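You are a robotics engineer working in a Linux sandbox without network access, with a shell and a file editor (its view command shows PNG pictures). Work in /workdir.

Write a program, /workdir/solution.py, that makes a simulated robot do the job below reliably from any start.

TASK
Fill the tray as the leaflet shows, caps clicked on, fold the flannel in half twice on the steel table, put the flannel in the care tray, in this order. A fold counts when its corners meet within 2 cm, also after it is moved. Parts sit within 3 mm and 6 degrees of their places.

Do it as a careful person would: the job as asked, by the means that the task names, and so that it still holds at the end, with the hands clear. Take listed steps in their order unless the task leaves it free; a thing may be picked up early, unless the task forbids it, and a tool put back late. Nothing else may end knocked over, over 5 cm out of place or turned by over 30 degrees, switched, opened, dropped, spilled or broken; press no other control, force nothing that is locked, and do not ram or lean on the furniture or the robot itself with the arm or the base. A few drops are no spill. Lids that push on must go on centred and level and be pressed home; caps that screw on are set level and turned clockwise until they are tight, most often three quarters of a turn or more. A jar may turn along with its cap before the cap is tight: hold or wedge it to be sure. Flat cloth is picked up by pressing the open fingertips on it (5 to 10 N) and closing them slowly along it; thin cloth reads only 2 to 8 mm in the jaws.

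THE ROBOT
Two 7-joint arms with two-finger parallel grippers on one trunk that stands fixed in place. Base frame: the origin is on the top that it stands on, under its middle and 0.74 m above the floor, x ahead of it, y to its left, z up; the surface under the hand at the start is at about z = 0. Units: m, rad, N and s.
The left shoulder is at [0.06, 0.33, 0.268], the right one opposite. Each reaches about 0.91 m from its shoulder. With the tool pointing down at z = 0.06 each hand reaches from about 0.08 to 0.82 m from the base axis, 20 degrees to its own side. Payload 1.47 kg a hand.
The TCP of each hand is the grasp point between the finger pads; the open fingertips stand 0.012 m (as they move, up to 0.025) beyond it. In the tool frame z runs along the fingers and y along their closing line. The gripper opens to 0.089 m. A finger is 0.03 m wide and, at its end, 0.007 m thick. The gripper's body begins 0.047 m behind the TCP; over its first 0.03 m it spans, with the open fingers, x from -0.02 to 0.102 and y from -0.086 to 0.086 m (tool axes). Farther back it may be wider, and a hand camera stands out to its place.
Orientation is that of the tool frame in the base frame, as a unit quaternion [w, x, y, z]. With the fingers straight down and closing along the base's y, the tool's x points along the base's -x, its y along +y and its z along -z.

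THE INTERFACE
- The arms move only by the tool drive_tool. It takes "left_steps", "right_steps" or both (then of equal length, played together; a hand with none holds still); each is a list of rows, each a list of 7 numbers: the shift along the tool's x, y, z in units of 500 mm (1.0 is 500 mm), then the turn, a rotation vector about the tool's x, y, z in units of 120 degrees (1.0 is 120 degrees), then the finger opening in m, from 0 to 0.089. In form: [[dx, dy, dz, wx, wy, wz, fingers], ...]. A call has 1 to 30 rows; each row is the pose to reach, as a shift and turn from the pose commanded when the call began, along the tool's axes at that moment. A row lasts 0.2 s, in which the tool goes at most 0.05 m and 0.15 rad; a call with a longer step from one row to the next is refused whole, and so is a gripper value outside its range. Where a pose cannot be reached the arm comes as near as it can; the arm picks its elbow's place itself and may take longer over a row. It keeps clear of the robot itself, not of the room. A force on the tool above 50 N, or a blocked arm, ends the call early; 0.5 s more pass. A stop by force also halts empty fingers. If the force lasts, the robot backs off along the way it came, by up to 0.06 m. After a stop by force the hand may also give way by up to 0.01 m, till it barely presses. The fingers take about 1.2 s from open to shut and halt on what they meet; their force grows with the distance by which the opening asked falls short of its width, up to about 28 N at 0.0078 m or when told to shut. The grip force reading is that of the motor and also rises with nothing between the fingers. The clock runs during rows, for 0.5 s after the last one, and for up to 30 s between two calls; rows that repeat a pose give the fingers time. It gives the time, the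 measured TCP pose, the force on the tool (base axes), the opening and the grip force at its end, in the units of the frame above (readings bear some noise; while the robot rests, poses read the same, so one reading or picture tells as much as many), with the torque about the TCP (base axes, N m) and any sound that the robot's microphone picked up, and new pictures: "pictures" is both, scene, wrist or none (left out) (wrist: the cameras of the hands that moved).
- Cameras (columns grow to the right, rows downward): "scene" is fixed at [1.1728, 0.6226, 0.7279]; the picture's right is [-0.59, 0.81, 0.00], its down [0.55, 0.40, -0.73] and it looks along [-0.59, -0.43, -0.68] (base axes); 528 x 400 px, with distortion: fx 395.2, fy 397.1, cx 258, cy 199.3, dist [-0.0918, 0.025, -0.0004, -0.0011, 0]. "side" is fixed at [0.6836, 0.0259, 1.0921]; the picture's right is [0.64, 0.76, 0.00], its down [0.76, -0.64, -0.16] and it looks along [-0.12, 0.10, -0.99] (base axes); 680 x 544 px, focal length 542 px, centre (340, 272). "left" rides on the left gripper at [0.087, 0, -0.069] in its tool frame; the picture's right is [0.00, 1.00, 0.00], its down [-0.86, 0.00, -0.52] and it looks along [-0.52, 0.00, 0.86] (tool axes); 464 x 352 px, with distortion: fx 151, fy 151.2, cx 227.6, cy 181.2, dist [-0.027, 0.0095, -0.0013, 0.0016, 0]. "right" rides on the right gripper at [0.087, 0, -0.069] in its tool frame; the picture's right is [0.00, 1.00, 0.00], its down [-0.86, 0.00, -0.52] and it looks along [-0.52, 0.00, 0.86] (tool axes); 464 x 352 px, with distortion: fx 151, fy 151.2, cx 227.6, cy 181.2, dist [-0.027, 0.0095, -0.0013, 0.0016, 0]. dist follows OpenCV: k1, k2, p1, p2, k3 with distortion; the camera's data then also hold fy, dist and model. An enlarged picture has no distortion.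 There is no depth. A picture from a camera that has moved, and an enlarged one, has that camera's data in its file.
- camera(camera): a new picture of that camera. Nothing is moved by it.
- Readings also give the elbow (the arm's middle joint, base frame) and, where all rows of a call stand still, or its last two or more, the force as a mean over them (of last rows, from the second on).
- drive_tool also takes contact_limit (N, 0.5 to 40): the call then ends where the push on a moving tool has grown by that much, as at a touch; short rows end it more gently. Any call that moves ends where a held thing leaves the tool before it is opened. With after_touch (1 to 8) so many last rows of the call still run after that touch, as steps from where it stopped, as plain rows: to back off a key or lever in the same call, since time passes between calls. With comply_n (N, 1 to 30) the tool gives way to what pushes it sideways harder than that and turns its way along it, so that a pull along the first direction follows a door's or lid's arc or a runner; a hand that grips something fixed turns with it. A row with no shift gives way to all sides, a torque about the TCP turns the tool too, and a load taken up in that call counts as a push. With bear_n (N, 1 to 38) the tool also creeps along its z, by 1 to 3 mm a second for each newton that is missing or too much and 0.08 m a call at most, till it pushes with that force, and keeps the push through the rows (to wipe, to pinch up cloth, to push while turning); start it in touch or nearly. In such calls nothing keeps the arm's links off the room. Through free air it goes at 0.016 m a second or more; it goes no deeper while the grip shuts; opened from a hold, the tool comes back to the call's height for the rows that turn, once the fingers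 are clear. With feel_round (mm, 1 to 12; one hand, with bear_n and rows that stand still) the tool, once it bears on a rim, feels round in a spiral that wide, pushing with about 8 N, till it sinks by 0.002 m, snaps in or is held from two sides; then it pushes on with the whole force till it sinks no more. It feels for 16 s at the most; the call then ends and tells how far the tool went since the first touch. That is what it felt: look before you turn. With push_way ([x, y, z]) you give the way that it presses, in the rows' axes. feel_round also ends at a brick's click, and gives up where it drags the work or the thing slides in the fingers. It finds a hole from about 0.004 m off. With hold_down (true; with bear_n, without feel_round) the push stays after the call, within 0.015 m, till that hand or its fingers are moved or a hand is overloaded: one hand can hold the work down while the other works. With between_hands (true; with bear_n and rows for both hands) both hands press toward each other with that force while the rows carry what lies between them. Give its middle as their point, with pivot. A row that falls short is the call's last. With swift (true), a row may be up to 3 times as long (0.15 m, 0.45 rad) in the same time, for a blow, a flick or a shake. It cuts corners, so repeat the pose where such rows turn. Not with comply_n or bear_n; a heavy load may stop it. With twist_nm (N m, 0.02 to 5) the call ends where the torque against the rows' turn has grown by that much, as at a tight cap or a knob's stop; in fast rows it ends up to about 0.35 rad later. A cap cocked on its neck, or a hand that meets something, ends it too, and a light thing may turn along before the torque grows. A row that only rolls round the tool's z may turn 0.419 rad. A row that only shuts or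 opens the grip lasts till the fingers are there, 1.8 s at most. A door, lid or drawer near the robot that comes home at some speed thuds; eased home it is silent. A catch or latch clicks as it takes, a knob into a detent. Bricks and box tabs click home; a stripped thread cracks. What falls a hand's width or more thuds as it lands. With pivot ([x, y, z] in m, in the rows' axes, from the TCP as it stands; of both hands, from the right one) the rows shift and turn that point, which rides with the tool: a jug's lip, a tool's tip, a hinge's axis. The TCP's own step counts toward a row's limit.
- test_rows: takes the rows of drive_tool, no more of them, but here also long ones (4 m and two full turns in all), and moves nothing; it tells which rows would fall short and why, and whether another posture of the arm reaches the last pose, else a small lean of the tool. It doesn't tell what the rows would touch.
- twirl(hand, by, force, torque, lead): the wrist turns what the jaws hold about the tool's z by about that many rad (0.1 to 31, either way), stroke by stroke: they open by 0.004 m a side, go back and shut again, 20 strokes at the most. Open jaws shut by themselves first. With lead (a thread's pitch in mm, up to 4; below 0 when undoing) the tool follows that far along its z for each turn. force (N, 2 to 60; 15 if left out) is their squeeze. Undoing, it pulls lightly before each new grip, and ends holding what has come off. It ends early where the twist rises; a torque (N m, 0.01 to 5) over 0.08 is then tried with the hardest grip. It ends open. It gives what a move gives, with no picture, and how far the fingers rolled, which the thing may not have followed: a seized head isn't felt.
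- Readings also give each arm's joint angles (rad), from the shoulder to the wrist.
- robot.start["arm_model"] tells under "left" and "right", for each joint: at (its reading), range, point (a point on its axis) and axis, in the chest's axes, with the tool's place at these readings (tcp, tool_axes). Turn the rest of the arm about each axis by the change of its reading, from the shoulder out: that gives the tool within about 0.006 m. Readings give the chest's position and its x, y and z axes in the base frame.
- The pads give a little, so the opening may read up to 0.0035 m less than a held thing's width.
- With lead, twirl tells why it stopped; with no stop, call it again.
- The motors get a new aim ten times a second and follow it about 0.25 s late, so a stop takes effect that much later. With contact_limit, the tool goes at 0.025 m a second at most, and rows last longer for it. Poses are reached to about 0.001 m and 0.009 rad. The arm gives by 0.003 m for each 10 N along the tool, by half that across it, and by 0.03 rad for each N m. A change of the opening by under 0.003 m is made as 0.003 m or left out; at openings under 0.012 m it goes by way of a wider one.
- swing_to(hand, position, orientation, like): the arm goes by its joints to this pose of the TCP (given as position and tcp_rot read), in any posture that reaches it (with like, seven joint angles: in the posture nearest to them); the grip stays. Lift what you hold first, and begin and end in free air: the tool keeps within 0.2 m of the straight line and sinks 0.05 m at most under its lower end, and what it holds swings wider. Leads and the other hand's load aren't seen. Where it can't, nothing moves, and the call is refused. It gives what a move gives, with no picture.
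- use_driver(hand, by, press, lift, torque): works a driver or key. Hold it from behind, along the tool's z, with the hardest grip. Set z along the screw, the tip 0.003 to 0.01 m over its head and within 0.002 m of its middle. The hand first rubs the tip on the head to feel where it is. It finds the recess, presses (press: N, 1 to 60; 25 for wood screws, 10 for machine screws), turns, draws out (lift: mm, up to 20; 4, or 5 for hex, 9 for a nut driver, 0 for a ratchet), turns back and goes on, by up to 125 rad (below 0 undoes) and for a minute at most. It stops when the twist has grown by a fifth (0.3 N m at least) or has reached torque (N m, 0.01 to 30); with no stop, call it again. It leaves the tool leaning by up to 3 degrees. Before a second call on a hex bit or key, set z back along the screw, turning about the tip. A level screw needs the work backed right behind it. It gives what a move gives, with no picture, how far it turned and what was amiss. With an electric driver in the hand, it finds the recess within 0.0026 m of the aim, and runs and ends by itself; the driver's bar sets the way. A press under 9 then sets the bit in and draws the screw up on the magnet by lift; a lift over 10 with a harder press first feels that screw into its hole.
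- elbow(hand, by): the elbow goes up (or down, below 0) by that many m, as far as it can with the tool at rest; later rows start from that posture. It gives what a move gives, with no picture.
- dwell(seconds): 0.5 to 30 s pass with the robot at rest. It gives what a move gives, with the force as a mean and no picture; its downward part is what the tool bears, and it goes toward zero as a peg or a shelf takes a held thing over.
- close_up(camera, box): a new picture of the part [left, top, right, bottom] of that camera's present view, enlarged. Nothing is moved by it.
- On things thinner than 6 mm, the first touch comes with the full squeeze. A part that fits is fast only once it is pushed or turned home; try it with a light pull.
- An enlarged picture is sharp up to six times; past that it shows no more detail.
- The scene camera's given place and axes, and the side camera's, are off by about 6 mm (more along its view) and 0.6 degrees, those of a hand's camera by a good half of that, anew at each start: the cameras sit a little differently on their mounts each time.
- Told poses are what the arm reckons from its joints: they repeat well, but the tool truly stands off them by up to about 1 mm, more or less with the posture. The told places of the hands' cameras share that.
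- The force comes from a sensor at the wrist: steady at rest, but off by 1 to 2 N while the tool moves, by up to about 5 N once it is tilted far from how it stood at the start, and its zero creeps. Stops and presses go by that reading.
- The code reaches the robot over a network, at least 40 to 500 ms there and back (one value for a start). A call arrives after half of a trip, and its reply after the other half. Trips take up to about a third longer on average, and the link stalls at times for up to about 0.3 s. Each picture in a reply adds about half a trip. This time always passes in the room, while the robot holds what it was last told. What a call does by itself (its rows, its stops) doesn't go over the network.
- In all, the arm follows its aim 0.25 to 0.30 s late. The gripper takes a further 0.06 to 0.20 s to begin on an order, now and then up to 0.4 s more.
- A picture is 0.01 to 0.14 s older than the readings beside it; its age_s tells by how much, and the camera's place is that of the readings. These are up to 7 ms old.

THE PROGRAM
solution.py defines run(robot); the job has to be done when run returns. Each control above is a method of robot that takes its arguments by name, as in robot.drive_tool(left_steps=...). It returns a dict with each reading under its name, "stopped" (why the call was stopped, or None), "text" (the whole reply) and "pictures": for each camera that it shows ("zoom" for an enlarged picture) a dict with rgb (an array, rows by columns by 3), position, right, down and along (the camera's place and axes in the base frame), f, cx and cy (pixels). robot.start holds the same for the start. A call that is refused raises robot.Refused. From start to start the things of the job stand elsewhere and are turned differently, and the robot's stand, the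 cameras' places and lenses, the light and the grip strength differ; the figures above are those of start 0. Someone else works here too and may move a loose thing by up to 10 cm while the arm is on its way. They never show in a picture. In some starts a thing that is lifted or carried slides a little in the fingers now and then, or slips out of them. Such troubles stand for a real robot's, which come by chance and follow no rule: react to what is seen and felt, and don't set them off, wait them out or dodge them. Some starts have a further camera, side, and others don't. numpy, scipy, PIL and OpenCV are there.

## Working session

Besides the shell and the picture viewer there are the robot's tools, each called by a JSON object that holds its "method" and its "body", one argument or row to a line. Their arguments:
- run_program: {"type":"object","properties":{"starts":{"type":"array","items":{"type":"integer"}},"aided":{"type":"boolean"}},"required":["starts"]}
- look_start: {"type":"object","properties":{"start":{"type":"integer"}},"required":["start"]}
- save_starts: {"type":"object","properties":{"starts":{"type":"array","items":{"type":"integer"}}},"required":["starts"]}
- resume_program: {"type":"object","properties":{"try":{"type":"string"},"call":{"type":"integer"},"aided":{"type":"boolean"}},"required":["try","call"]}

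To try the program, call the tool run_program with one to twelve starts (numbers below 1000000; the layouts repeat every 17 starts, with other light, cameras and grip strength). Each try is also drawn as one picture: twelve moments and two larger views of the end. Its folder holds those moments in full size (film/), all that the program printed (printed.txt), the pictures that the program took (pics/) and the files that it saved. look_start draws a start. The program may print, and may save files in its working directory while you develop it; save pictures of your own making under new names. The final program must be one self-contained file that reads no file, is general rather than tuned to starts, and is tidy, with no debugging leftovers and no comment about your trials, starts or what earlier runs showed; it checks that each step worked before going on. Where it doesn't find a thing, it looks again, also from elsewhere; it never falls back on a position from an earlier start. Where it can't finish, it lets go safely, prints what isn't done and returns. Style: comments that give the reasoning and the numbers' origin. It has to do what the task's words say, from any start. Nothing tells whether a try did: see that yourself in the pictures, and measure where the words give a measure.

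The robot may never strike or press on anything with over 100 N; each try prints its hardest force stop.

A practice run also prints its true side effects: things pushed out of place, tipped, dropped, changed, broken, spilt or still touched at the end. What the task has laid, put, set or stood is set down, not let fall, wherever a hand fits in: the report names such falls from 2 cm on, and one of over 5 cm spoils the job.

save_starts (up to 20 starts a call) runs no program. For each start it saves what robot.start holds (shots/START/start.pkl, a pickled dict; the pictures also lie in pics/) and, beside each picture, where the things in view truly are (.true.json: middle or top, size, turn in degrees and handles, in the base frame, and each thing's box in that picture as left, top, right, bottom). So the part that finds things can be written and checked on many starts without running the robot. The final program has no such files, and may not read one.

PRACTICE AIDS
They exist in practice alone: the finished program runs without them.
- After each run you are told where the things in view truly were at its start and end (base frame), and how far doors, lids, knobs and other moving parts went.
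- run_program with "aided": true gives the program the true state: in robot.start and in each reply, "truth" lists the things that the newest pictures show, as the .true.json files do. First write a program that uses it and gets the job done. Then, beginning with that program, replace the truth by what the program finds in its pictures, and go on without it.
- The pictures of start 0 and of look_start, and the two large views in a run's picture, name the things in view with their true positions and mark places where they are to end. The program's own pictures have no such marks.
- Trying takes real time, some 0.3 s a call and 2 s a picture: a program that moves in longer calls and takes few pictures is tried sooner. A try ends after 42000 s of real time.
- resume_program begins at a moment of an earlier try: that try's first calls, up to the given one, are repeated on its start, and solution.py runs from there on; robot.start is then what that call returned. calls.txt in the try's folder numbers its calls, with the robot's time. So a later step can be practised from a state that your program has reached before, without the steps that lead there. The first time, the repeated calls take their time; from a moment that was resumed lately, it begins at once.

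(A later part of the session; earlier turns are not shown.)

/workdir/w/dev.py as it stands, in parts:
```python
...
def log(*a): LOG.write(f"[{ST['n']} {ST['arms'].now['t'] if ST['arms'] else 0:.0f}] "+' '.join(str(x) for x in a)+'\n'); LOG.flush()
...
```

{"method": "run_program", "body": {
  "starts": [556,573,590,607,546,563,580,597,559,576,593,610],
  "aided": true
}}

```text
start 556: the program ran to its end; ended at 562 s after 245 calls; force stops 0; side effects: none; picture: runs/018_start556/film.png
truly, at the start (base frame, m): antiseptic spray bottle middle [0.662, 0.192, 0.042], turned -55.0 degrees; mouth drops bottle middle [0.783, 0.526, 0.036], turned 175.0 degrees; wound gel jar middle [0.746, 0.248, 0.026], turned 41.0 degrees; wound powder shaker middle [0.703, 0.496, 0.033], turned 51.0 degrees; swab tube middle [0.742, 0.44, 0.038], turned 66.0 degrees; orange cap middle [0.712, 0.401, 0.013], turned -41.0 degrees; blue cap middle [0.79, 0.328, 0.012], turned -38.0 degrees; white cap middle [0.649, 0.118, 0.008], turned -142.0 degrees; yellow cap middle [0.485, 0.128, 0.009], turned -78.0 degrees; red cap middle [0.575, 0.119, 0.01], turned -66.0 degrees; flannel middle [0.323, -0.04, 0.018], its own corners [[0.292, -0.132, 0.003], [0.296, -0.014, 0.003], [0.292, 0.108, 0.003], [0.432, -0.098, 0.003]], 37% lying open; steel table top [0.322, 0.244, 0.0], turned 45.0 degrees; care tray inside top [0.513, 0.336, 0.004], turned 45.0 degrees; leaflet middle [0.323, 0.49, 0.133], turned 41.0 degrees; care tray middle [0.532, 0.316, 0.017], turned 45.0 degrees
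truly, at the end (base frame, m): antiseptic spray bottle middle [0.662, 0.192, 0.042], turned -55.0 degrees; mouth drops bottle middle [0.783, 0.526, 0.036], turned 175.0 degrees; wound gel jar middle [0.746, 0.248, 0.026], turned 41.0 degrees; wound powder shaker middle [0.703, 0.496, 0.033], turned 51.0 degrees; swab tube middle [0.742, 0.44, 0.038], turned 66.0 degrees; orange cap middle [0.712, 0.401, 0.013], turned -41.0 degrees; blue cap middle [0.79, 0.328, 0.012], turned -38.0 degrees; white cap middle [0.649, 0.118, 0.008], turned -142.0 degrees; yellow cap middle [0.485, 0.128, 0.009], turned -78.0 degrees; red cap middle [0.575, 0.119, 0.01], turned -66.0 degrees; flannel middle [0.337, -0.004, 0.003], its own corners [[0.127, -0.008, 0.004], [0.342, -0.207, 0.009], [0.541, -0.005, 0.003], [0.337, 0.2, 0.011]], 99% lying open; steel table top [0.322, 0.244, 0.0], turned 45.0 degrees; care tray inside top [0.513, 0.336, 0.004], turned 45.0 degrees
Setback with the flannel: the fingers did not get it
Setback with the flannel: the fingers did not get it
CRASH ll
    if self.now['t']>CAP: raise RuntimeError('time cap')
                          ^^^^^^^^^^^^^^^^^^^^^^^^^^^^^^
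RuntimeError: time cap

start 573: the program ran to its end; ended at 560 s after 248 calls; force stops 0; side effects: ck flannel is still touched; picture: runs/018_start573/film.png
truly, at the start (base frame, m): antiseptic spray bottle middle [0.662, 0.192, 0.042], turned -55.0 degrees; mouth drops bottle middle [0.783, 0.526, 0.036], turned 175.0 degrees; wound gel jar middle [0.746, 0.248, 0.026], turned 41.0 degrees; wound powder shaker middle [0.703, 0.496, 0.033], turned 51.0 degrees; swab tube middle [0.742, 0.44, 0.038], turned 66.0 degrees; orange cap middle [0.712, 0.401, 0.013], turned -41.0 degrees; blue cap middle [0.79, 0.328, 0.012], turned -38.0 degrees; white cap middle [0.649, 0.118, 0.008], turned -142.0 degrees; yellow cap middle [0.485, 0.128, 0.009], turned -78.0 degrees; red cap middle [0.575, 0.119, 0.01], turned -66.0 degrees; flannel middle [0.323, -0.04, 0.018], its own corners [[0.292, -0.132, 0.003], [0.296, -0.014, 0.003], [0.292, 0.108, 0.003], [0.432, -0.098, 0.003]], 37% lying open; steel table top [0.322, 0.244, 0.0], turned 45.0 degrees; care tray inside top [0.513, 0.336, 0.004], turned 45.0 degrees; leaflet middle [0.323, 0.49, 0.133], turned 41.0 degrees; care tray middle [0.532, 0.316, 0.017], turned 45.0 degrees
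truly, at the end (base frame, m): antiseptic spray bottle middle [0.662, 0.192, 0.042], turned -55.0 degrees; mouth drops bottle middle [0.783, 0.526, 0.036], turned 175.0 degrees; wound gel jar middle [0.746, 0.248, 0.026], turned 41.0 degrees; wound powder shaker middle [0.703, 0.496, 0.033], turned 51.0 degrees; swab tube middle [0.742, 0.44, 0.038], turned 66.0 degrees; orange cap middle [0.712, 0.401, 0.013], turned -41.0 degrees; blue cap middle [0.79, 0.328, 0.012], turned -38.0 degrees; white cap middle [0.649, 0.118, 0.008], turned -142.0 degrees; yellow cap middle [0.496, 0.123, 0.009], turned -63.0 degrees; red cap middle [0.575, 0.119, 0.01], turned -66.0 degrees; flannel middle [0.347, -0.009, 0.009], its own corners [[0.181, -0.042, 0.027], [0.345, -0.209, 0.003], [0.543, 0.006, 0.003], [0.372, 0.149, 0.045]], 78% lying open; steel table top [0.322, 0.244, 0.0], turned 45.0 degrees; care tray inside top [0.513, 0.336, 0.004], turned 45.0 degrees; care tray middle [0.532, 0.316, 0.017], turned 45.0 degrees; leaflet middle [0.323, 0.49, 0.133], turned 41.0 degrees
Setback with the flannel: the fingers did not get it
Setback with the flannel: stopped in row 24 (right hand): the held thing left the tool; the commanded pose is now the measured one
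Setback with the flannel: stopped in row 12 (right hand): the held thing left the tool; the commanded pose is now the measured one
CRASH ll
    if self.now['t']>CAP: raise RuntimeError('time cap')
                          ^^^^^^^^^^^^^^^^^^^^^^^^^^^^^^
RuntimeError: time cap

start 590: the program ran to its end; ended at 562 s after 276 calls; force stops 0; side effects: ck flannel is still touched; picture: runs/018_start590/film.png
truly, at the start (base frame, m): antiseptic spray bottle middle [0.662, 0.192, 0.042], turned -55.0 degrees; mouth drops bottle middle [0.783, 0.526, 0.036], turned 175.0 degrees; wound gel jar middle [0.746, 0.248, 0.026], turned 41.0 degrees; wound powder shaker middle [0.703, 0.496, 0.033], turned 51.0 degrees; swab tube middle [0.742, 0.44, 0.038], turned 66.0 degrees; orange cap middle [0.712, 0.401, 0.013], turned -41.0 degrees; blue cap middle [0.79, 0.328, 0.012], turned -38.0 degrees; white cap middle [0.649, 0.118, 0.008], turned -142.0 degrees; yellow cap middle [0.485, 0.128, 0.009], turned -78.0 degrees; red cap middle [0.575, 0.119, 0.01], turned -66.0 degrees; flannel middle [0.323, -0.04, 0.018], its own corners [[0.292, -0.132, 0.003], [0.296, -0.014, 0.003], [0.292, 0.108, 0.003], [0.432, -0.098, 0.003]], 37% lying open; steel table top [0.322, 0.244, 0.0], turned 45.0 degrees; care tray inside top [0.513, 0.336, 0.004], turned 45.0 degrees; leaflet middle [0.323, 0.49, 0.133], turned 41.0 degrees; care tray middle [0.532, 0.316, 0.017], turned 45.0 degrees
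truly, at the end (base frame, m): antiseptic spray bottle middle [0.662, 0.192, 0.042], turned -55.0 degrees; mouth drops bottle middle [0.783, 0.526, 0.036], turned 175.0 degrees; wound gel jar middle [0.746, 0.248, 0.026], turned 41.0 degrees; wound powder shaker middle [0.703, 0.496, 0.033], turned 51.0 degrees; swab tube middle [0.742, 0.44, 0.038], turned 66.0 degrees; orange cap middle [0.712, 0.401, 0.013], turned -41.0 degrees; blue cap middle [0.79, 0.328, 0.012], turned -38.0 degrees; white cap middle [0.649, 0.118, 0.008], turned -142.0 degrees; yellow cap middle [0.485, 0.128, 0.009], turned -78.0 degrees; red cap middle [0.575, 0.119, 0.01], turned -66.0 degrees; flannel middle [0.378, -0.041, 0.01], its own corners [[0.528, 0.028, 0.026], [0.282, 0.046, 0.02], [0.3, -0.214, 0.003], [0.404, -0.104, 0.017]], 52% lying open; steel table top [0.322, 0.244, 0.0], turned 45.0 degrees; care tray inside top [0.513, 0.336, 0.004], turned 45.0 degrees; care tray middle [0.532, 0.316, 0.017], turned 45.0 degrees; leaflet middle [0.323, 0.49, 0.133], turned 41.0 degrees
Setback with the flannel: stopped in row 11 (left hand): the held thing left the tool; the commanded pose is now the measured one
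Setback with the flannel: the fingers did not get it
Setback with the flannel: the fingers did not get it
Setback with the flannel: the fingers did not get it
CRASH ll
    if self.now['t']>CAP: raise RuntimeError('time cap')
                          ^^^^^^^^^^^^^^^^^^^^^^^^^^^^^^
RuntimeError: time cap

start 607: the program ran to its end; ended at 538 s after 230 calls; force stops 0; side effects: none; picture: runs/018_start607/film.png
truly, at the start (base frame, m): antiseptic spray bottle middle [0.662, 0.192, 0.042], turned -55.0 degrees; mouth drops bottle middle [0.783, 0.526, 0.036], turned 175.0 degrees; wound gel jar middle [0.746, 0.248, 0.026], turned 41.0 degrees; wound powder shaker middle [0.703, 0.496, 0.033], turned 51.0 degrees; swab tube middle [0.742, 0.44, 0.038], turned 66.0 degrees; orange cap middle [0.712, 0.401, 0.013], turned -41.0 degrees; blue cap middle [0.79, 0.328, 0.012], turned -38.0 degrees; white cap middle [0.649, 0.118, 0.008], turned -142.0 degrees; yellow cap middle [0.485, 0.128, 0.009], turned -78.0 degrees; red cap middle [0.575, 0.119, 0.01], turned -66.0 degrees; flannel middle [0.323, -0.04, 0.018], its own corners [[0.292, -0.132, 0.003], [0.296, -0.014, 0.003], [0.292, 0.108, 0.003], [0.432, -0.098, 0.003]], 37% lying open; steel table top [0.322, 0.244, 0.0], turned 45.0 degrees; care tray inside top [0.513, 0.336, 0.004], turned 45.0 degrees; leaflet middle [0.323, 0.49, 0.133], turned 41.0 degrees; care tray middle [0.532, 0.316, 0.017], turned 45.0 degrees
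truly, at the end (base frame, m): antiseptic spray bottle middle [0.662, 0.192, 0.042], turned -55.0 degrees; mouth drops bottle middle [0.783, 0.526, 0.036], turned 175.0 degrees; wound gel jar middle [0.746, 0.248, 0.026], turned 41.0 degrees; wound powder shaker middle [0.703, 0.496, 0.033], turned 51.0 degrees; swab tube middle [0.742, 0.44, 0.038], turned 66.0 degrees; orange cap middle [0.712, 0.401, 0.013], turned -41.0 degrees; blue cap middle [0.79, 0.328, 0.012], turned -38.0 degrees; white cap middle [0.649, 0.118, 0.008], turned -142.0 degrees; yellow cap middle [0.485, 0.128, 0.009], turned -78.0 degrees; red cap middle [0.575, 0.119, 0.01], turned -66.0 degrees; flannel middle [0.524, 0.345, 0.016], its own corners [[0.532, 0.243, 0.022], [0.518, 0.241, 0.012], [0.512, 0.248, 0.007], [0.53, 0.261, 0.007]], 27% lying open; steel table top [0.322, 0.244, 0.0], turned 45.0 degrees; care tray inside top [0.513, 0.336, 0.004], turned 45.0 degrees; leaflet middle [0.323, 0.49, 0.133], turned 41.0 degrees; care tray middle [0.532, 0.316, 0.017], turned 45.0 degrees
Done: the tray is filled and the folded flannel lies in it.

start 546: the program ran to its end; ended at 561 s after 348 calls; force stops 0; side effects: ck flannel on the floor; picture: runs/018_start546/film.png
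truly, at the start (base frame, m): antiseptic spray bottle middle [0.715, 0.514, 0.042], turned 46.0 degrees; mouth drops bottle middle [0.543, 0.5, 0.036], turned 46.0 degrees; wound gel jar middle [0.57, 0.446, 0.026], turned 104.0 degrees; wound powder shaker middle [0.834, 0.405, 0.033], turned 36.0 degrees; swab tube middle [0.625, 0.37, 0.038], turned 36.0 degrees; orange cap middle [0.676, 0.386, 0.013], turned 70.0 degrees; blue cap middle [0.726, 0.344, 0.012], turned -106.0 degrees; white cap middle [0.639, 0.123, 0.008], turned 57.0 degrees; yellow cap middle [0.578, 0.025, 0.009], turned 6.0 degrees; red cap middle [0.716, 0.232, 0.01], turned -109.0 degrees; flannel middle [0.32, -0.075, 0.019], its own corners [[0.244, -0.137, 0.003], [0.302, -0.046, 0.003], [0.379, 0.071, 0.032], [0.381, -0.187, 0.003]], 38% lying open; steel table top [0.322, 0.244, 0.0], turned 45.0 degrees; care tray inside top [0.448, 0.21, 0.004], turned 144.0 degrees; leaflet middle [0.369, 0.562, 0.133], turned 46.0 degrees; care tray middle [0.464, 0.232, 0.017], turned 144.0 degrees
truly, at the end (base frame, m): antiseptic spray bottle middle [0.715, 0.514, 0.042], turned 46.0 degrees; mouth drops bottle middle [0.543, 0.5, 0.036], turned 46.0 degrees; wound gel jar middle [0.57, 0.446, 0.026], turned 104.0 degrees; wound powder shaker middle [0.834, 0.405, 0.033], turned 36.0 degrees; swab tube middle [0.625, 0.37, 0.038], turned 36.0 degrees; orange cap middle [0.676, 0.386, 0.013], turned 70.0 degrees; blue cap middle [0.726, 0.344, 0.012], turned -106.0 degrees; white cap middle [0.639, 0.123, 0.008], turned 57.0 degrees; yellow cap middle [0.578, 0.025, 0.009], turned 6.0 degrees; red cap middle [0.716, 0.232, 0.01], turned -109.0 degrees; flannel middle [0.453, -0.244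, -0.728], its own corners [[0.313, -0.296, -0.737], [0.412, -0.219, -0.72], [0.426, -0.07, -0.737], [0.575, -0.303, -0.737]], 50% lying open; steel table top [0.322, 0.244, 0.0], turned 45.0 degrees; care tray inside top [0.448, 0.21, 0.004], turned 144.0 degrees
Setback with the flannel: stopped in row 14 (left hand): the held thing left the tool; the commanded pose is now the measured one
Setback with the flannel: stopped in row 20 (left hand): the held thing left the tool; the commanded pose is now the measured one
Setback with the flannel: the flannel is not to be seen
Setback with the flannel: the fingers did not get it
Setback with the flannel: the fingers did not get it
Setback with the flannel: the arm does not get there
Setback with the flannel: the arm does not get there
Setback with the flannel: the arm does not get there
Setback with the flannel: the arm does not get there
Setback with the flannel: the arm does not get there
Setback with the flannel: the arm does not get there
Setback with the flannel: the arm does not get there
Setback with the flannel: the arm does not get there
Setback with the flannel: the arm does not get there
Setback with the flannel: the arm does not get there
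Setback with the flannel: the arm does not get there
Setback with the flannel: the arm does not get there
Setback with the flannel: the arm does not get there
Setback with the flannel: the arm does not get there
Setback with the flannel: the arm does not get there
Setback with the flannel: the arm does not get there
Setback with the flannel: the arm does not get there
Setback with the flannel: the arm does not get there
Setback with the flannel: the arm does not get there
Setback with the flannel: the arm does not get there
Setback with the flannel: the arm does not get there
Setback with the flannel: the arm does not get there
Setback with the flannel: the fingers did not get it
Setback with the flannel: the fingers did not get it
Setback with the flannel: the fingers did not get it
Stopped: the flannel does not come out neatly.  Not done: placing the orange bottle, placing the blue bottle, placing the white bottle, placing the ye
CRASH ll
    if self.now['t']>CAP: raise RuntimeError('time cap')
                          ^^^^^^^^^^^^^^^^^^^^^^^^^^^^^^
RuntimeError: time cap

start 563: the program ran to its end; ended at 561 s after 275 calls; force stops 0; side effects: none; picture: runs/018_start563/film.png
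truly, at the start (base frame, m): antiseptic spray bottle middle [0.715, 0.514, 0.042], turned 46.0 degrees; mouth drops bottle middle [0.543, 0.5, 0.036], turned 46.0 degrees; wound gel jar middle [0.57, 0.446, 0.026], turned 104.0 degrees; wound powder shaker middle [0.834, 0.405, 0.033], turned 36.0 degrees; swab tube middle [0.625, 0.37, 0.038], turned 36.0 degrees; orange cap middle [0.676, 0.386, 0.013], turned 70.0 degrees; blue cap middle [0.726, 0.344, 0.012], turned -106.0 degrees; white cap middle [0.639, 0.123, 0.008], turned 57.0 degrees; yellow cap middle [0.578, 0.025, 0.009], turned 6.0 degrees; red cap middle [0.716, 0.232, 0.01], turned -109.0 degrees; flannel middle [0.32, -0.075, 0.019], its own corners [[0.244, -0.137, 0.003], [0.302, -0.046, 0.003], [0.379, 0.071, 0.032], [0.381, -0.187, 0.003]], 38% lying open; steel table top [0.322, 0.244, 0.0], turned 45.0 degrees; care tray inside top [0.448, 0.21, 0.004], turned 144.0 degrees; leaflet middle [0.369, 0.562, 0.133], turned 46.0 degrees; care tray middle [0.464, 0.232, 0.017], turned 144.0 degrees
truly, at the end (base frame, m): antiseptic spray bottle middle [0.715, 0.514, 0.042], turned 46.0 degrees; mouth drops bottle middle [0.543, 0.5, 0.036], turned 46.0 degrees; wound gel jar middle [0.57, 0.446, 0.026], turned 104.0 degrees; wound powder shaker middle [0.834, 0.405, 0.033], turned 36.0 degrees; swab tube middle [0.625, 0.37, 0.038], turned 36.0 degrees; orange cap middle [0.676, 0.386, 0.013], turned 70.0 degrees; blue cap middle [0.726, 0.344, 0.012], turned -106.0 degrees; white cap middle [0.639, 0.123, 0.008], turned 57.0 degrees; yellow cap middle [0.578, 0.025, 0.009], turned 6.0 degrees; red cap middle [0.716, 0.232, 0.01], turned -109.0 degrees; flannel middle [0.311, -0.085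, 0.011], its own corners [[0.266, -0.256, 0.025], [0.379, -0.12, 0.003], [0.481, -0.025, 0.021], [0.2, 0.016, 0.008]], 51% lying open; steel table top [0.322, 0.244, 0.0], turned 45.0 degrees; care tray inside top [0.448, 0.21, 0.004], turned 144.0 degrees; care tray middle [0.464, 0.232, 0.017], turned 144.0 degrees
Setback with the flannel: the fingers did not get it
CRASH ll
    if self.now['t']>CAP: raise RuntimeError('time cap')
                          ^^^^^^^^^^^^^^^^^^^^^^^^^^^^^^
RuntimeError: time cap

start 580: the program ran to its end; ended at 561 s after 272 calls; force stops 0; side effects: none; picture: runs/018_start580/film.png
truly, at the start (base frame, m): antiseptic spray bottle middle [0.715, 0.514, 0.042], turned 46.0 degrees; mouth drops bottle middle [0.543, 0.5, 0.036], turned 46.0 degrees; wound gel jar middle [0.57, 0.446, 0.026], turned 104.0 degrees; wound powder shaker middle [0.834, 0.405, 0.033], turned 36.0 degrees; swab tube middle [0.625, 0.37, 0.038], turned 36.0 degrees; orange cap middle [0.676, 0.386, 0.013], turned 70.0 degrees; blue cap middle [0.726, 0.344, 0.012], turned -106.0 degrees; white cap middle [0.639, 0.123, 0.008], turned 57.0 degrees; yellow cap middle [0.578, 0.025, 0.009], turned 6.0 degrees; red cap middle [0.716, 0.232, 0.01], turned -109.0 degrees; flannel middle [0.32, -0.075, 0.019], its own corners [[0.244, -0.137, 0.003], [0.302, -0.046, 0.003], [0.379, 0.071, 0.032], [0.381, -0.187, 0.003]], 38% lying open; steel table top [0.322, 0.244, 0.0], turned 45.0 degrees; care tray inside top [0.448, 0.21, 0.004], turned 144.0 degrees; leaflet middle [0.369, 0.562, 0.133], turned 46.0 degrees; care tray middle [0.464, 0.232, 0.017], turned 144.0 degrees
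truly, at the end (base frame, m): antiseptic spray bottle middle [0.715, 0.514, 0.042], turned 46.0 degrees; mouth drops bottle middle [0.543, 0.5, 0.036], turned 46.0 degrees; wound gel jar middle [0.57, 0.446, 0.026], turned 104.0 degrees; wound powder shaker middle [0.834, 0.405, 0.033], turned 36.0 degrees; swab tube middle [0.625, 0.37, 0.038], turned 36.0 degrees; orange cap middle [0.676, 0.386, 0.013], turned 70.0 degrees; blue cap middle [0.726, 0.344, 0.012], turned -106.0 degrees; white cap middle [0.639, 0.123, 0.008], turned 57.0 degrees; yellow cap middle [0.578, 0.025, 0.009], turned 6.0 degrees; red cap middle [0.716, 0.232, 0.01], turned -109.0 degrees; flannel middle [0.325, -0.097, 0.014], its own corners [[0.341, -0.097, 0.003], [0.269, -0.25, 0.018], [0.395, -0.182, 0.003], [0.484, -0.04, 0.003]], 45% lying open; steel table top [0.322, 0.244, 0.0], turned 45.0 degrees; care tray inside top [0.444, 0.212, 0.004], turned 142.0 degrees
Setback with the flannel: the fingers did not get it
Setback with the flannel: the fingers did not get it
CRASH ll
    if self.now['t']>CAP: raise RuntimeError('time cap')
                          ^^^^^^^^^^^^^^^^^^^^^^^^^^^^^^
RuntimeError: time cap

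start 597: the program ran to its end; ended at 395 s after 208 calls; force stops 0; side effects: none; picture: runs/018_start597/film.png
truly, at the start (base frame, m): antiseptic spray bottle middle [0.715, 0.514, 0.042], turned 46.0 degrees; mouth drops bottle middle [0.543, 0.5, 0.036], turned 46.0 degrees; wound gel jar middle [0.57, 0.446, 0.026], turned 104.0 degrees; wound powder shaker middle [0.834, 0.405, 0.033], turned 36.0 degrees; swab tube middle [0.625, 0.37, 0.038], turned 36.0 degrees; orange cap middle [0.676, 0.386, 0.013], turned 70.0 degrees; blue cap middle [0.726, 0.344, 0.012], turned -106.0 degrees; white cap middle [0.639, 0.123, 0.008], turned 57.0 degrees; yellow cap middle [0.578, 0.025, 0.009], turned 6.0 degrees; red cap middle [0.716, 0.232, 0.01], turned -109.0 degrees; flannel middle [0.32, -0.075, 0.019], its own corners [[0.244, -0.137, 0.003], [0.302, -0.046, 0.003], [0.379, 0.071, 0.032], [0.381, -0.187, 0.003]], 38% lying open; steel table top [0.322, 0.244, 0.0], turned 45.0 degrees; care tray inside top [0.448, 0.21, 0.004], turned 144.0 degrees; leaflet middle [0.369, 0.562, 0.133], turned 46.0 degrees; care tray middle [0.464, 0.232, 0.017], turned 144.0 degrees
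truly, at the end (base frame, m): antiseptic spray bottle middle [0.715, 0.514, 0.042], turned 46.0 degrees; mouth drops bottle middle [0.543, 0.5, 0.036], turned 46.0 degrees; wound gel jar middle [0.57, 0.446, 0.026], turned 104.0 degrees; wound powder shaker middle [0.834, 0.405, 0.033], turned 36.0 degrees; swab tube middle [0.625, 0.37, 0.038], turned 36.0 degrees; orange cap middle [0.676, 0.386, 0.013], turned 70.0 degrees; blue cap middle [0.726, 0.344, 0.012], turned -106.0 degrees; white cap middle [0.639, 0.123, 0.008], turned 57.0 degrees; yellow cap middle [0.578, 0.025, 0.009], turned 6.0 degrees; red cap middle [0.716, 0.232, 0.01], turned -109.0 degrees; flannel middle [0.44, 0.218, 0.018], its own corners [[0.537, 0.244, 0.019], [0.535, 0.219, 0.012], [0.532, 0.233, 0.007], [0.535, 0.237, 0.028]], 25% lying open; steel table top [0.322, 0.244, 0.0], turned 45.0 degrees; care tray inside top [0.448, 0.21, 0.004], turned 144.0 degrees; care tray middle [0.464, 0.232, 0.017], turned 144.0 degrees; leaflet middle [0.369, 0.562, 0.133], turned 46.0 degrees
Done: the tray is filled and the folded flannel lies in it.

start 559: the program ran to its end; ended at 562 s after 267 calls; force stops 0; side effects: none; picture: runs/018_start559/film.png
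truly, at the start (base frame, m): antiseptic spray bottle middle [0.691, 0.483, 0.042], turned -80.0 degrees; mouth drops bottle middle [0.48, 0.486, 0.036], turned 65.0 degrees; wound gel jar middle [0.743, 0.545, 0.026], turned -175.0 degrees; wound powder shaker middle [0.602, 0.493, 0.033], turned -94.0 degrees; swab tube middle [0.662, 0.353, 0.038], turned 160.0 degrees; orange cap middle [0.757, 0.33, 0.013], turned 4.0 degrees; blue cap middle [0.691, 0.191, 0.012], turned -132.0 degrees; white cap middle [0.548, 0.018, 0.008], turned -9.0 degrees; yellow cap middle [0.608, 0.07, 0.009], turned 92.0 degrees; red cap middle [0.649, 0.128, 0.01], turned -67.0 degrees; flannel middle [0.243, -0.001, 0.017], its own corners [[0.22, -0.106, 0.003], [0.211, 0.021, 0.003], [0.193, 0.143, 0.003], [0.383, -0.012, 0.003]], 40% lying open; steel table top [0.322, 0.244, 0.0], turned 45.0 degrees; care tray inside top [0.436, 0.267, 0.004], turned 52.0 degrees; leaflet middle [0.3, 0.528, 0.133], turned 52.0 degrees; care tray middle [0.458, 0.25, 0.017], turned 52.0 degrees
truly, at the end (base frame, m): antiseptic spray bottle middle [0.691, 0.483, 0.042], turned -80.0 degrees; mouth drops bottle middle [0.48, 0.486, 0.036], turned 65.0 degrees; wound gel jar middle [0.743, 0.545, 0.026], turned -175.0 degrees; wound powder shaker middle [0.602, 0.493, 0.033], turned -94.0 degrees; swab tube middle [0.662, 0.353, 0.038], turned 160.0 degrees; orange cap middle [0.757, 0.33, 0.013], turned 4.0 degrees; blue cap middle [0.691, 0.191, 0.012], turned -132.0 degrees; white cap middle [0.53, 0.065, 0.008], turned -19.0 degrees; yellow cap middle [0.608, 0.07, 0.009], turned 92.0 degrees; red cap middle [0.649, 0.128, 0.01], turned -67.0 degrees; flannel middle [0.248, -0.197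, 0.013], its own corners [[0.251, -0.299, 0.003], [0.273, -0.289, 0.016], [0.276, -0.287, 0.01], [0.244, -0.295, 0.012]], 27% lying open; steel table top [0.322, 0.244, 0.0], turned 45.0 degrees; care tray inside top [0.436, 0.267, 0.004], turned 52.0 degrees; care tray middle [0.458, 0.25, 0.017], turned 52.0 degrees; leaflet middle [0.3, 0.528, 0.133], turned 52.0 degrees
Setback with the flannel: the fingers did not get it
Setback with the flannel: stopped in row 13 (left hand): the held thing left the tool; the commanded pose is now the measured one
CRASH ll
    if self.now['t']>CAP: raise RuntimeError('time cap')
                          ^^^^^^^^^^^^^^^^^^^^^^^^^^^^^^
RuntimeError: time cap

start 576: the program ran to its end; ended at 563 s after 256 calls; force stops 0; side effects: ck tray is still touched; ck flannel is still touched; picture: runs/018_start576/film.png
truly, at the start (base frame, m): antiseptic spray bottle middle [0.691, 0.483, 0.042], turned -80.0 degrees; mouth drops bottle middle [0.48, 0.486, 0.036], turned 65.0 degrees; wound gel jar middle [0.743, 0.545, 0.026], turned -175.0 degrees; wound powder shaker middle [0.602, 0.493, 0.033], turned -94.0 degrees; swab tube middle [0.662, 0.353, 0.038], turned 160.0 degrees; orange cap middle [0.757, 0.33, 0.013], turned 4.0 degrees; blue cap middle [0.691, 0.191, 0.012], turned -132.0 degrees; white cap middle [0.548, 0.018, 0.008], turned -9.0 degrees; yellow cap middle [0.608, 0.07, 0.009], turned 92.0 degrees; red cap middle [0.649, 0.128, 0.01], turned -67.0 degrees; flannel middle [0.243, -0.001, 0.017], its own corners [[0.22, -0.106, 0.003], [0.211, 0.021, 0.003], [0.193, 0.143, 0.003], [0.383, -0.012, 0.003]], 40% lying open; steel table top [0.322, 0.244, 0.0], turned 45.0 degrees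; care tray inside top [0.436, 0.267, 0.004], turned 52.0 degrees; leaflet middle [0.3, 0.528, 0.133], turned 52.0 degrees; care tray middle [0.458, 0.25, 0.017], turned 52.0 degrees
truly, at the end (base frame, m): antiseptic spray bottle middle [0.691, 0.483, 0.042], turned -80.0 degrees; mouth drops bottle middle [0.48, 0.486, 0.036], turned 65.0 degrees; wound gel jar middle [0.743, 0.545, 0.026], turned -175.0 degrees; wound powder shaker middle [0.602, 0.493, 0.033], turned -94.0 degrees; swab tube middle [0.662, 0.353, 0.038], turned 160.0 degrees; orange cap middle [0.757, 0.33, 0.013], turned 4.0 degrees; blue cap middle [0.691, 0.191, 0.012], turned -132.0 degrees; white cap middle [0.548, 0.018, 0.008], turned -9.0 degrees; yellow cap middle [0.608, 0.07, 0.009], turned 92.0 degrees; red cap middle [0.649, 0.128, 0.01], turned -67.0 degrees; flannel middle [0.183, 0.085, 0.262], its own corners [[0.227, 0.021, 0.137], [0.258, 0.169, 0.343], [0.162, 0.122, 0.153], [0.1, 0.002, 0.38]], 30% lying open; steel table top [0.322, 0.244, 0.0], turned 45.0 degrees; care tray inside top [0.382, 0.247, 0.33], turned 2.0 degrees; care tray middle [0.384, 0.217, 0.339], turned 2.0 degrees
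Setback with the flannel: the fingers did not get it
Setback with the flannel: stopped in row 14 (right hand): the held thing left the tool; the commanded pose is now the measured one
Setback with the flannel: stopped in row 3 (left hand): the held thing left the tool; the commanded pose is now the measured one
Setback with the flannel: stopped in row 11 (right hand): the held thing left the tool; the commanded pose is now the measured one
CRASH ll
    if self.now['t']>CAP: raise RuntimeError('time cap')
                          ^^^^^^^^^^^^^^^^^^^^^^^^^^^^^^
RuntimeError: time cap

start 593: the program ran to its end; ended at 562 s after 239 calls; force stops 0; side effects: ck flannel is still touched; picture: runs/018_start593/film.png
truly, at the start (base frame, m): antiseptic spray bottle middle [0.691, 0.483, 0.042], turned -80.0 degrees; mouth drops bottle middle [0.48, 0.486, 0.036], turned 65.0 degrees; wound gel jar middle [0.743, 0.545, 0.026], turned -175.0 degrees; wound powder shaker middle [0.602, 0.493, 0.033], turned -94.0 degrees; swab tube middle [0.662, 0.353, 0.038], turned 160.0 degrees; orange cap middle [0.757, 0.33, 0.013], turned 4.0 degrees; blue cap middle [0.691, 0.191, 0.012], turned -132.0 degrees; white cap middle [0.548, 0.018, 0.008], turned -9.0 degrees; yellow cap middle [0.608, 0.07, 0.009], turned 92.0 degrees; red cap middle [0.649, 0.128, 0.01], turned -67.0 degrees; flannel middle [0.243, -0.001, 0.017], its own corners [[0.22, -0.106, 0.003], [0.211, 0.021, 0.003], [0.193, 0.143, 0.003], [0.383, -0.012, 0.003]], 40% lying open; steel table top [0.322, 0.244, 0.0], turned 45.0 degrees; care tray inside top [0.436, 0.267, 0.004], turned 52.0 degrees; leaflet middle [0.3, 0.528, 0.133], turned 52.0 degrees; care tray middle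 [0.458, 0.25, 0.017], turned 52.0 degrees
truly, at the end (base frame, m): antiseptic spray bottle middle [0.691, 0.483, 0.042], turned -80.0 degrees; mouth drops bottle middle [0.48, 0.486, 0.036], turned 65.0 degrees; wound gel jar middle [0.743, 0.545, 0.026], turned -175.0 degrees; wound powder shaker middle [0.602, 0.493, 0.033], turned -94.0 degrees; swab tube middle [0.662, 0.353, 0.038], turned 160.0 degrees; orange cap middle [0.757, 0.33, 0.013], turned 4.0 degrees; blue cap middle [0.691, 0.191, 0.012], turned -132.0 degrees; white cap middle [0.548, 0.018, 0.008], turned -9.0 degrees; yellow cap middle [0.608, 0.07, 0.009], turned 92.0 degrees; red cap middle [0.649, 0.128, 0.01], turned -67.0 degrees; flannel middle [0.298, -0.039, 0.017], its own corners [[0.293, -0.245, 0.006], [0.462, -0.052, 0.085], [0.276, 0.136, 0.067], [0.185, -0.068, 0.003]], 87% lying open; steel table top [0.322, 0.244, 0.0], turned 45.0 degrees; care tray inside top [0.437, 0.268, 0.004], turned 52.0 degrees; care tray middle [0.458, 0.251, 0.017], turned 52.0 degrees; leaflet middle [0.3, 0.528, 0.133], turned 52.0 degrees
Setback with the flannel: stopped in row 10 (left hand): the held thing left the tool; the commanded pose is now the measured one
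Setback with the flannel: stopped in row 9 (left hand): the held thing left the tool; the commanded pose is now the measured one
Setback with the flannel: stopped in row 11 (left hand): the held thing left the tool; the commanded pose is now the measured one
CRASH ll
    if self.now['t']>CAP: raise RuntimeError('time cap')
                          ^^^^^^^^^^^^^^^^^^^^^^^^^^^^^^
RuntimeError: time cap

start 610: the program ran to its end; ended at 494 s after 211 calls; force stops 0; side effects: none; picture: runs/018_start610/film.png
truly, at the start (base frame, m): antiseptic spray bottle middle [0.691, 0.483, 0.042], turned -80.0 degrees; mouth drops bottle middle [0.48, 0.486, 0.036], turned 65.0 degrees; wound gel jar middle [0.743, 0.545, 0.026], turned -175.0 degrees; wound powder shaker middle [0.602, 0.493, 0.033], turned -94.0 degrees; swab tube middle [0.662, 0.353, 0.038], turned 160.0 degrees; orange cap middle [0.757, 0.33, 0.013], turned 4.0 degrees; blue cap middle [0.691, 0.191, 0.012], turned -132.0 degrees; white cap middle [0.548, 0.018, 0.008], turned -9.0 degrees; yellow cap middle [0.608, 0.07, 0.009], turned 92.0 degrees; red cap middle [0.649, 0.128, 0.01], turned -67.0 degrees; flannel middle [0.243, -0.001, 0.017], its own corners [[0.22, -0.106, 0.003], [0.211, 0.021, 0.003], [0.193, 0.143, 0.003], [0.383, -0.012, 0.003]], 40% lying open; steel table top [0.322, 0.244, 0.0], turned 45.0 degrees; care tray inside top [0.436, 0.267, 0.004], turned 52.0 degrees; leaflet middle [0.3, 0.528, 0.133], turned 52.0 degrees; care tray middle [0.458, 0.25, 0.017], turned 52.0 degrees
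truly, at the end (base frame, m): antiseptic spray bottle middle [0.691, 0.483, 0.042], turned -80.0 degrees; mouth drops bottle middle [0.48, 0.486, 0.036], turned 65.0 degrees; wound gel jar middle [0.743, 0.545, 0.026], turned -175.0 degrees; wound powder shaker middle [0.602, 0.493, 0.033], turned -94.0 degrees; swab tube middle [0.662, 0.353, 0.038], turned 160.0 degrees; orange cap middle [0.757, 0.33, 0.013], turned 4.0 degrees; blue cap middle [0.691, 0.191, 0.012], turned -132.0 degrees; white cap middle [0.548, 0.018, 0.008], turned -9.0 degrees; yellow cap middle [0.608, 0.07, 0.009], turned 92.0 degrees; red cap middle [0.649, 0.128, 0.01], turned -67.0 degrees; flannel middle [0.446, 0.274, 0.018], its own corners [[0.455, 0.179, 0.02], [0.452, 0.174, 0.013], [0.451, 0.175, 0.007], [0.463, 0.181, 0.024]], 25% lying open; steel table top [0.322, 0.244, 0.0], turned 45.0 degrees; care tray inside top [0.436, 0.267, 0.004], turned 52.0 degrees; care tray middle [0.458, 0.25, 0.017], turned 52.0 degrees; leaflet middle [0.3, 0.528, 0.133], turned 52.0 degrees
Done: the tray is filled and the folded flannel lies in it.
```

```bash
cd /workdir
cat > w/sq.sh <<'E'
# usage: sq.sh RUN START...   one line per try
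r=$1; shift
for s in "$@"; do echo "== $s $(grep VAR /workdir/runs/${r}_start$s/log.txt | sed 's/.*VAR//; s/.short.*//' | tr -d "' ")"
sed -n '/ look /,$p' /workdir/runs/${r}_start$s/log.txt | grep " RES\| look \|stowed\|\] peel\|\] spread\|PRINT Set" | sed 's/np.float64//g; s/, /,/g' | sed -E "s/^\[[0-9]+ [0-9]+\] *//; s/look 0 .*area ([0-9.]+).*/a\1/; s/look 1 \w+ sides (\[[^]]*\]).*/l1\1/; s/look 2 \w+ sides (\[[^]]*\]).* mis ([0-9]+).*/l2\1 m\2/; s/ base \[([-0-9]+),.*/ u\1/; s/RES \[.([a-z_]+).\] *(STRIP|STACK)?/\1/; s/first_fold/F1/; s/second_fold/F2/; s/PRINT Setback with the flannel: /!/; s/stopped in row ([0-9]+) \((.).*left the tool.*/slip\2\1/; s/the fingers did not get it/miss/; s/the arm does not get there/reach/" | uniq | head -${N:-30} | tr '\n' '|'; echo; done
E
bash w/sq.sh 018 556 573 590 607 546 563 580 597 559 576 593 610
```

```text
== 556 0{askew:{left:0.01,right:0.009},peel:(0.03,4),
a0.36|spread|a0.99|F1 [[10,0,13],[13,-9,16]] u96|l1[301,146,304,145]|F2 [[12,-8,5],[8,2,11],[-5,6,21]] max 22 u71|l2[154,153,146,155] m19|stow [[11,-8,3],[6,3,9],[-12,9,19]] max 29 u545|l2[157,156,151,158] m22|stowed False|peel|!miss|a0.28|spread|a0.23|spread|a0.31|peel|!miss|a0.32|spread|a0.62|spread|a0.76|spread|
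== 573 1{askew:{left:0.014,right:0.003},peel:(0.02,4),
a0.35|spread|a0.99|F1 [[8,1,12],[1,12,16]] u92|l1[296,142,301,151]|F2 [[2,12,4],[4,18,9],[-19,25,22]] max 31 u50|l2[155,152,145,167] m24|peel|!miss|a0.28|spread|!slipr24|a0.22|spread|!slipr12|a0.22|peel|a0.34|spread|a0.78|spread|a0.67|spread|a1.00|
== 590 2{askew:{left:0.016,right:-0.002},peel:(0.03,2),
a0.36|spread|a0.99|F1 [[23,13,6],[4,-3,13]] u92|l1[293,149,302,146]|F2 [[4,-1,6],[-4,13,8],[-14,10,22]] max 20 u78|l2[147,154,145,158] m17|stow [[3,-1,5],[-6,16,6],[-9,15,19]] max 20 u539|l2[144,157,150,159] m14|stowed True|peel|!slipl11|a0.30|spread|a0.45|spread|!miss|a0.46|peel|!miss|a0.48|spread|!miss|a0.57|spread|a0.53|peel|a0.48|spread|a0.51|
== 607 3{askew:{left:0.01,right:0.009},peel:(0.04,6),
a0.36|spread|a0.99|F1 [[8,7,9],[12,-4,16]] u95|l1[303,152,303,143]|F2 [[11,-2,5],[6,6,11],[-5,-2,22]] max 16 u75|l2[153,148,147,150] m19|stow [[8,-3,4],[3,4,12],[-11,0,25]] max 20 u541|l2[155,153,151,153] m22|stowed False|peel|a0.44|spread|a0.71|spread|a0.99|F1 [[10,-4,9],[13,-9,2]] u106|l1[303,147,305,147]|F2 [[8,-13,4],[8,-4,10],[1,4,15]] max 18 u52|l2[154,152,147,156] m16|stow [[22,-3,0],[23,6,5],[11,14,15]] max 23 u559|l2[164,156,151,159] m17|stowed True|
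== 546 4{askew:{left:0.014,right:0.003},peel:(0.03,4),
a0.38|spread|!slipl14|a0.45|spread|!slipl20|!the flannel is not to be seen|a0.05|peel|!miss|a0.05|spread|!miss|!reach|a0.05|spread|!miss|a0.05|peel|!miss|a0.06|spread|!miss|
== 563 5{askew:{left:0.016,right:-0.002},peel:(0.02,4),
a0.38|spread|a0.99|F1 [[19,2,14],[-2,-1,17]] u21|l1[289,148,302,146]|F2 [[-3,1,5],[4,6,10],[8,1,21]] max 11 u40|l2[147,157,149,144] m14|stow [[3,-3,4],[12,1,7],[13,-1,17]] max 13 u542|l2[146,152,161,152] m2|stowed True|peel|!miss|a0.27|spread|a0.27|spread|a0.36|peel|a0.48|spread|a0.80|spread|a0.99|spread|a1.00|spread|a0.50|spread|
== 580 6{askew:{left:0.01,right:0.009},peel:(0.03,2),
a0.37|spread|a0.98|F1 [[11,4,8],[9,-9,18]] u17|l1[304,150,300,142]|F2 [[11,-5,5],[13,3,10],[-1,2,21]] max 13 u37|l2[157,150,145,149] m19|stow [[13,-6,3],[11,3,8],[-4,3,20]] max 19 u547|l2[151,159,152,148] m17|stowed True|peel|!miss|a0.27|spread|a0.26|spread|!miss|a0.27|peel|a0.57|spread|a0.67|spread|a0.99|spread|a0.99|spread|
== 597 7{askew:{left:0.014,right:0.003},peel:(0.04,6),
a0.37|spread|a0.99|F1 [[21,6,7],[10,-11,18]] u18|l1[302,151,300,142]|F2 [[11,-9,5],[17,-6,10],[11,-14,24]] max 18 u5|l2[153,150,149,148] m13|stow [[17,-5,0],[25,1,3],[21,-10,20]] max 25 u544|l2[153,163,153,151] m15|stowed True|peel|a0.56|spread|a0.97|F1 [[21,7,5],[1,-8,15]] u33|l1[291,147,301,147]|F2 [[1,-7,8],[-11,13,12],[-11,11,22]] max 24 u19|l2[143,152,145,158] m12|stow [[11,-9,5],[-3,12,12],[0,5,21]] max 25 u541|l2[156,145,155,149] m14|stowed True|
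== 559 8{askew:{left:0.016,right:-0.002},peel:(0.03,4),
a0.39|spread|a0.99|F1 [[15,6,10],[0,-3,18]] u41|l1[293,147,302,147]|F2 [[0,0,6],[-4,8,10],[-9,1,21]] max 9 u25|l2[144,151,149,150] m13|stow [[2,-2,5],[-2,9,9],[-5,3,20]] max 12 u447|l2[148,152,151,152] m14|stowed True|peel|!miss|a0.27|spread|!slipl13|a0.24|spread|a0.38|peel|a0.44|spread|a0.61|spread|a0.99|F1 [[15,6,-2],[1,-8,12]] u39|l1[294,145,301,148]|F2 [[2,-8,9],[-26,9,7],[-23,8,13]] max 33 u-34|l2[150,156,147,157] m18|
== 576 9{askew:{left:0.01,right:0.009},peel:(0.02,4),
a0.39|spread|a0.99|F1 [[7,7,10],[10,-4,16]] u41|l1[304,152,302,144]|F2 [[9,-1,5],[4,6,11],[-9,1,25]] max 18 u27|l2[153,149,146,151] m20|stow [[11,2,2],[8,10,10],[-8,7,26]] max 19 u447|l2[158,149,152,155] m21|stowed False|peel|!miss|a0.28|spread|!slipr14|a0.27|spread|a0.50|peel|!slipl3|a0.50|spread|a0.74|spread|!slipr11|a0.70|spread|a0.78|spread|
== 593 10{askew:{left:0.014,right:0.003},peel:(0.03,2),
a0.39|spread|a0.98|F1 [[13,7,7],[11,-7,18]] u42|l1[301,150,303,144]|F2 [[11,-4,5],[1,8,13],[-10,6,23]] max 23 u-4|l2[153,152,145,155] m21|stow [[4,-5,4],[-5,10,12],[-18,6,24]] max 24 u454|l2[150,154,149,156] m22|stowed False|peel|!slipl10|a0.31|spread|!slipl9|a0.31|spread|!slipl11|a0.34|peel|a0.35|spread|a0.62|spread|a0.82|spread|
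== 610 11{askew:{left:0.016,right:-0.002},peel:(0.04,6),
a0.39|spread|a0.99|F1 [[17,7,8],[3,-6,16]] u42|l1[293,145,302,148]|F2 [[2,-2,6],[-6,8,10],[-14,4,22]] max 17 u28|l2[147,153,146,154] m18|stow [[-1,-1,6],[-5,10,10],[-15,10,21]] max 18 u450|l2[144,152,148,154] m19|stowed True|peel|a0.48|spread|a0.98|F1 [[14,0,3],[-7,3,4]] u45|l1[292,146,300,146]|F2 [[-7,3,5],[-6,-1,13],[-14,3,17]] max 14 u8|l2[147,155,146,148] m18|stow [[0,1,6],[-6,1,13],[-12,6,17]] max 13 u443|l2[148,161,146,149] m17|stowed True|
```

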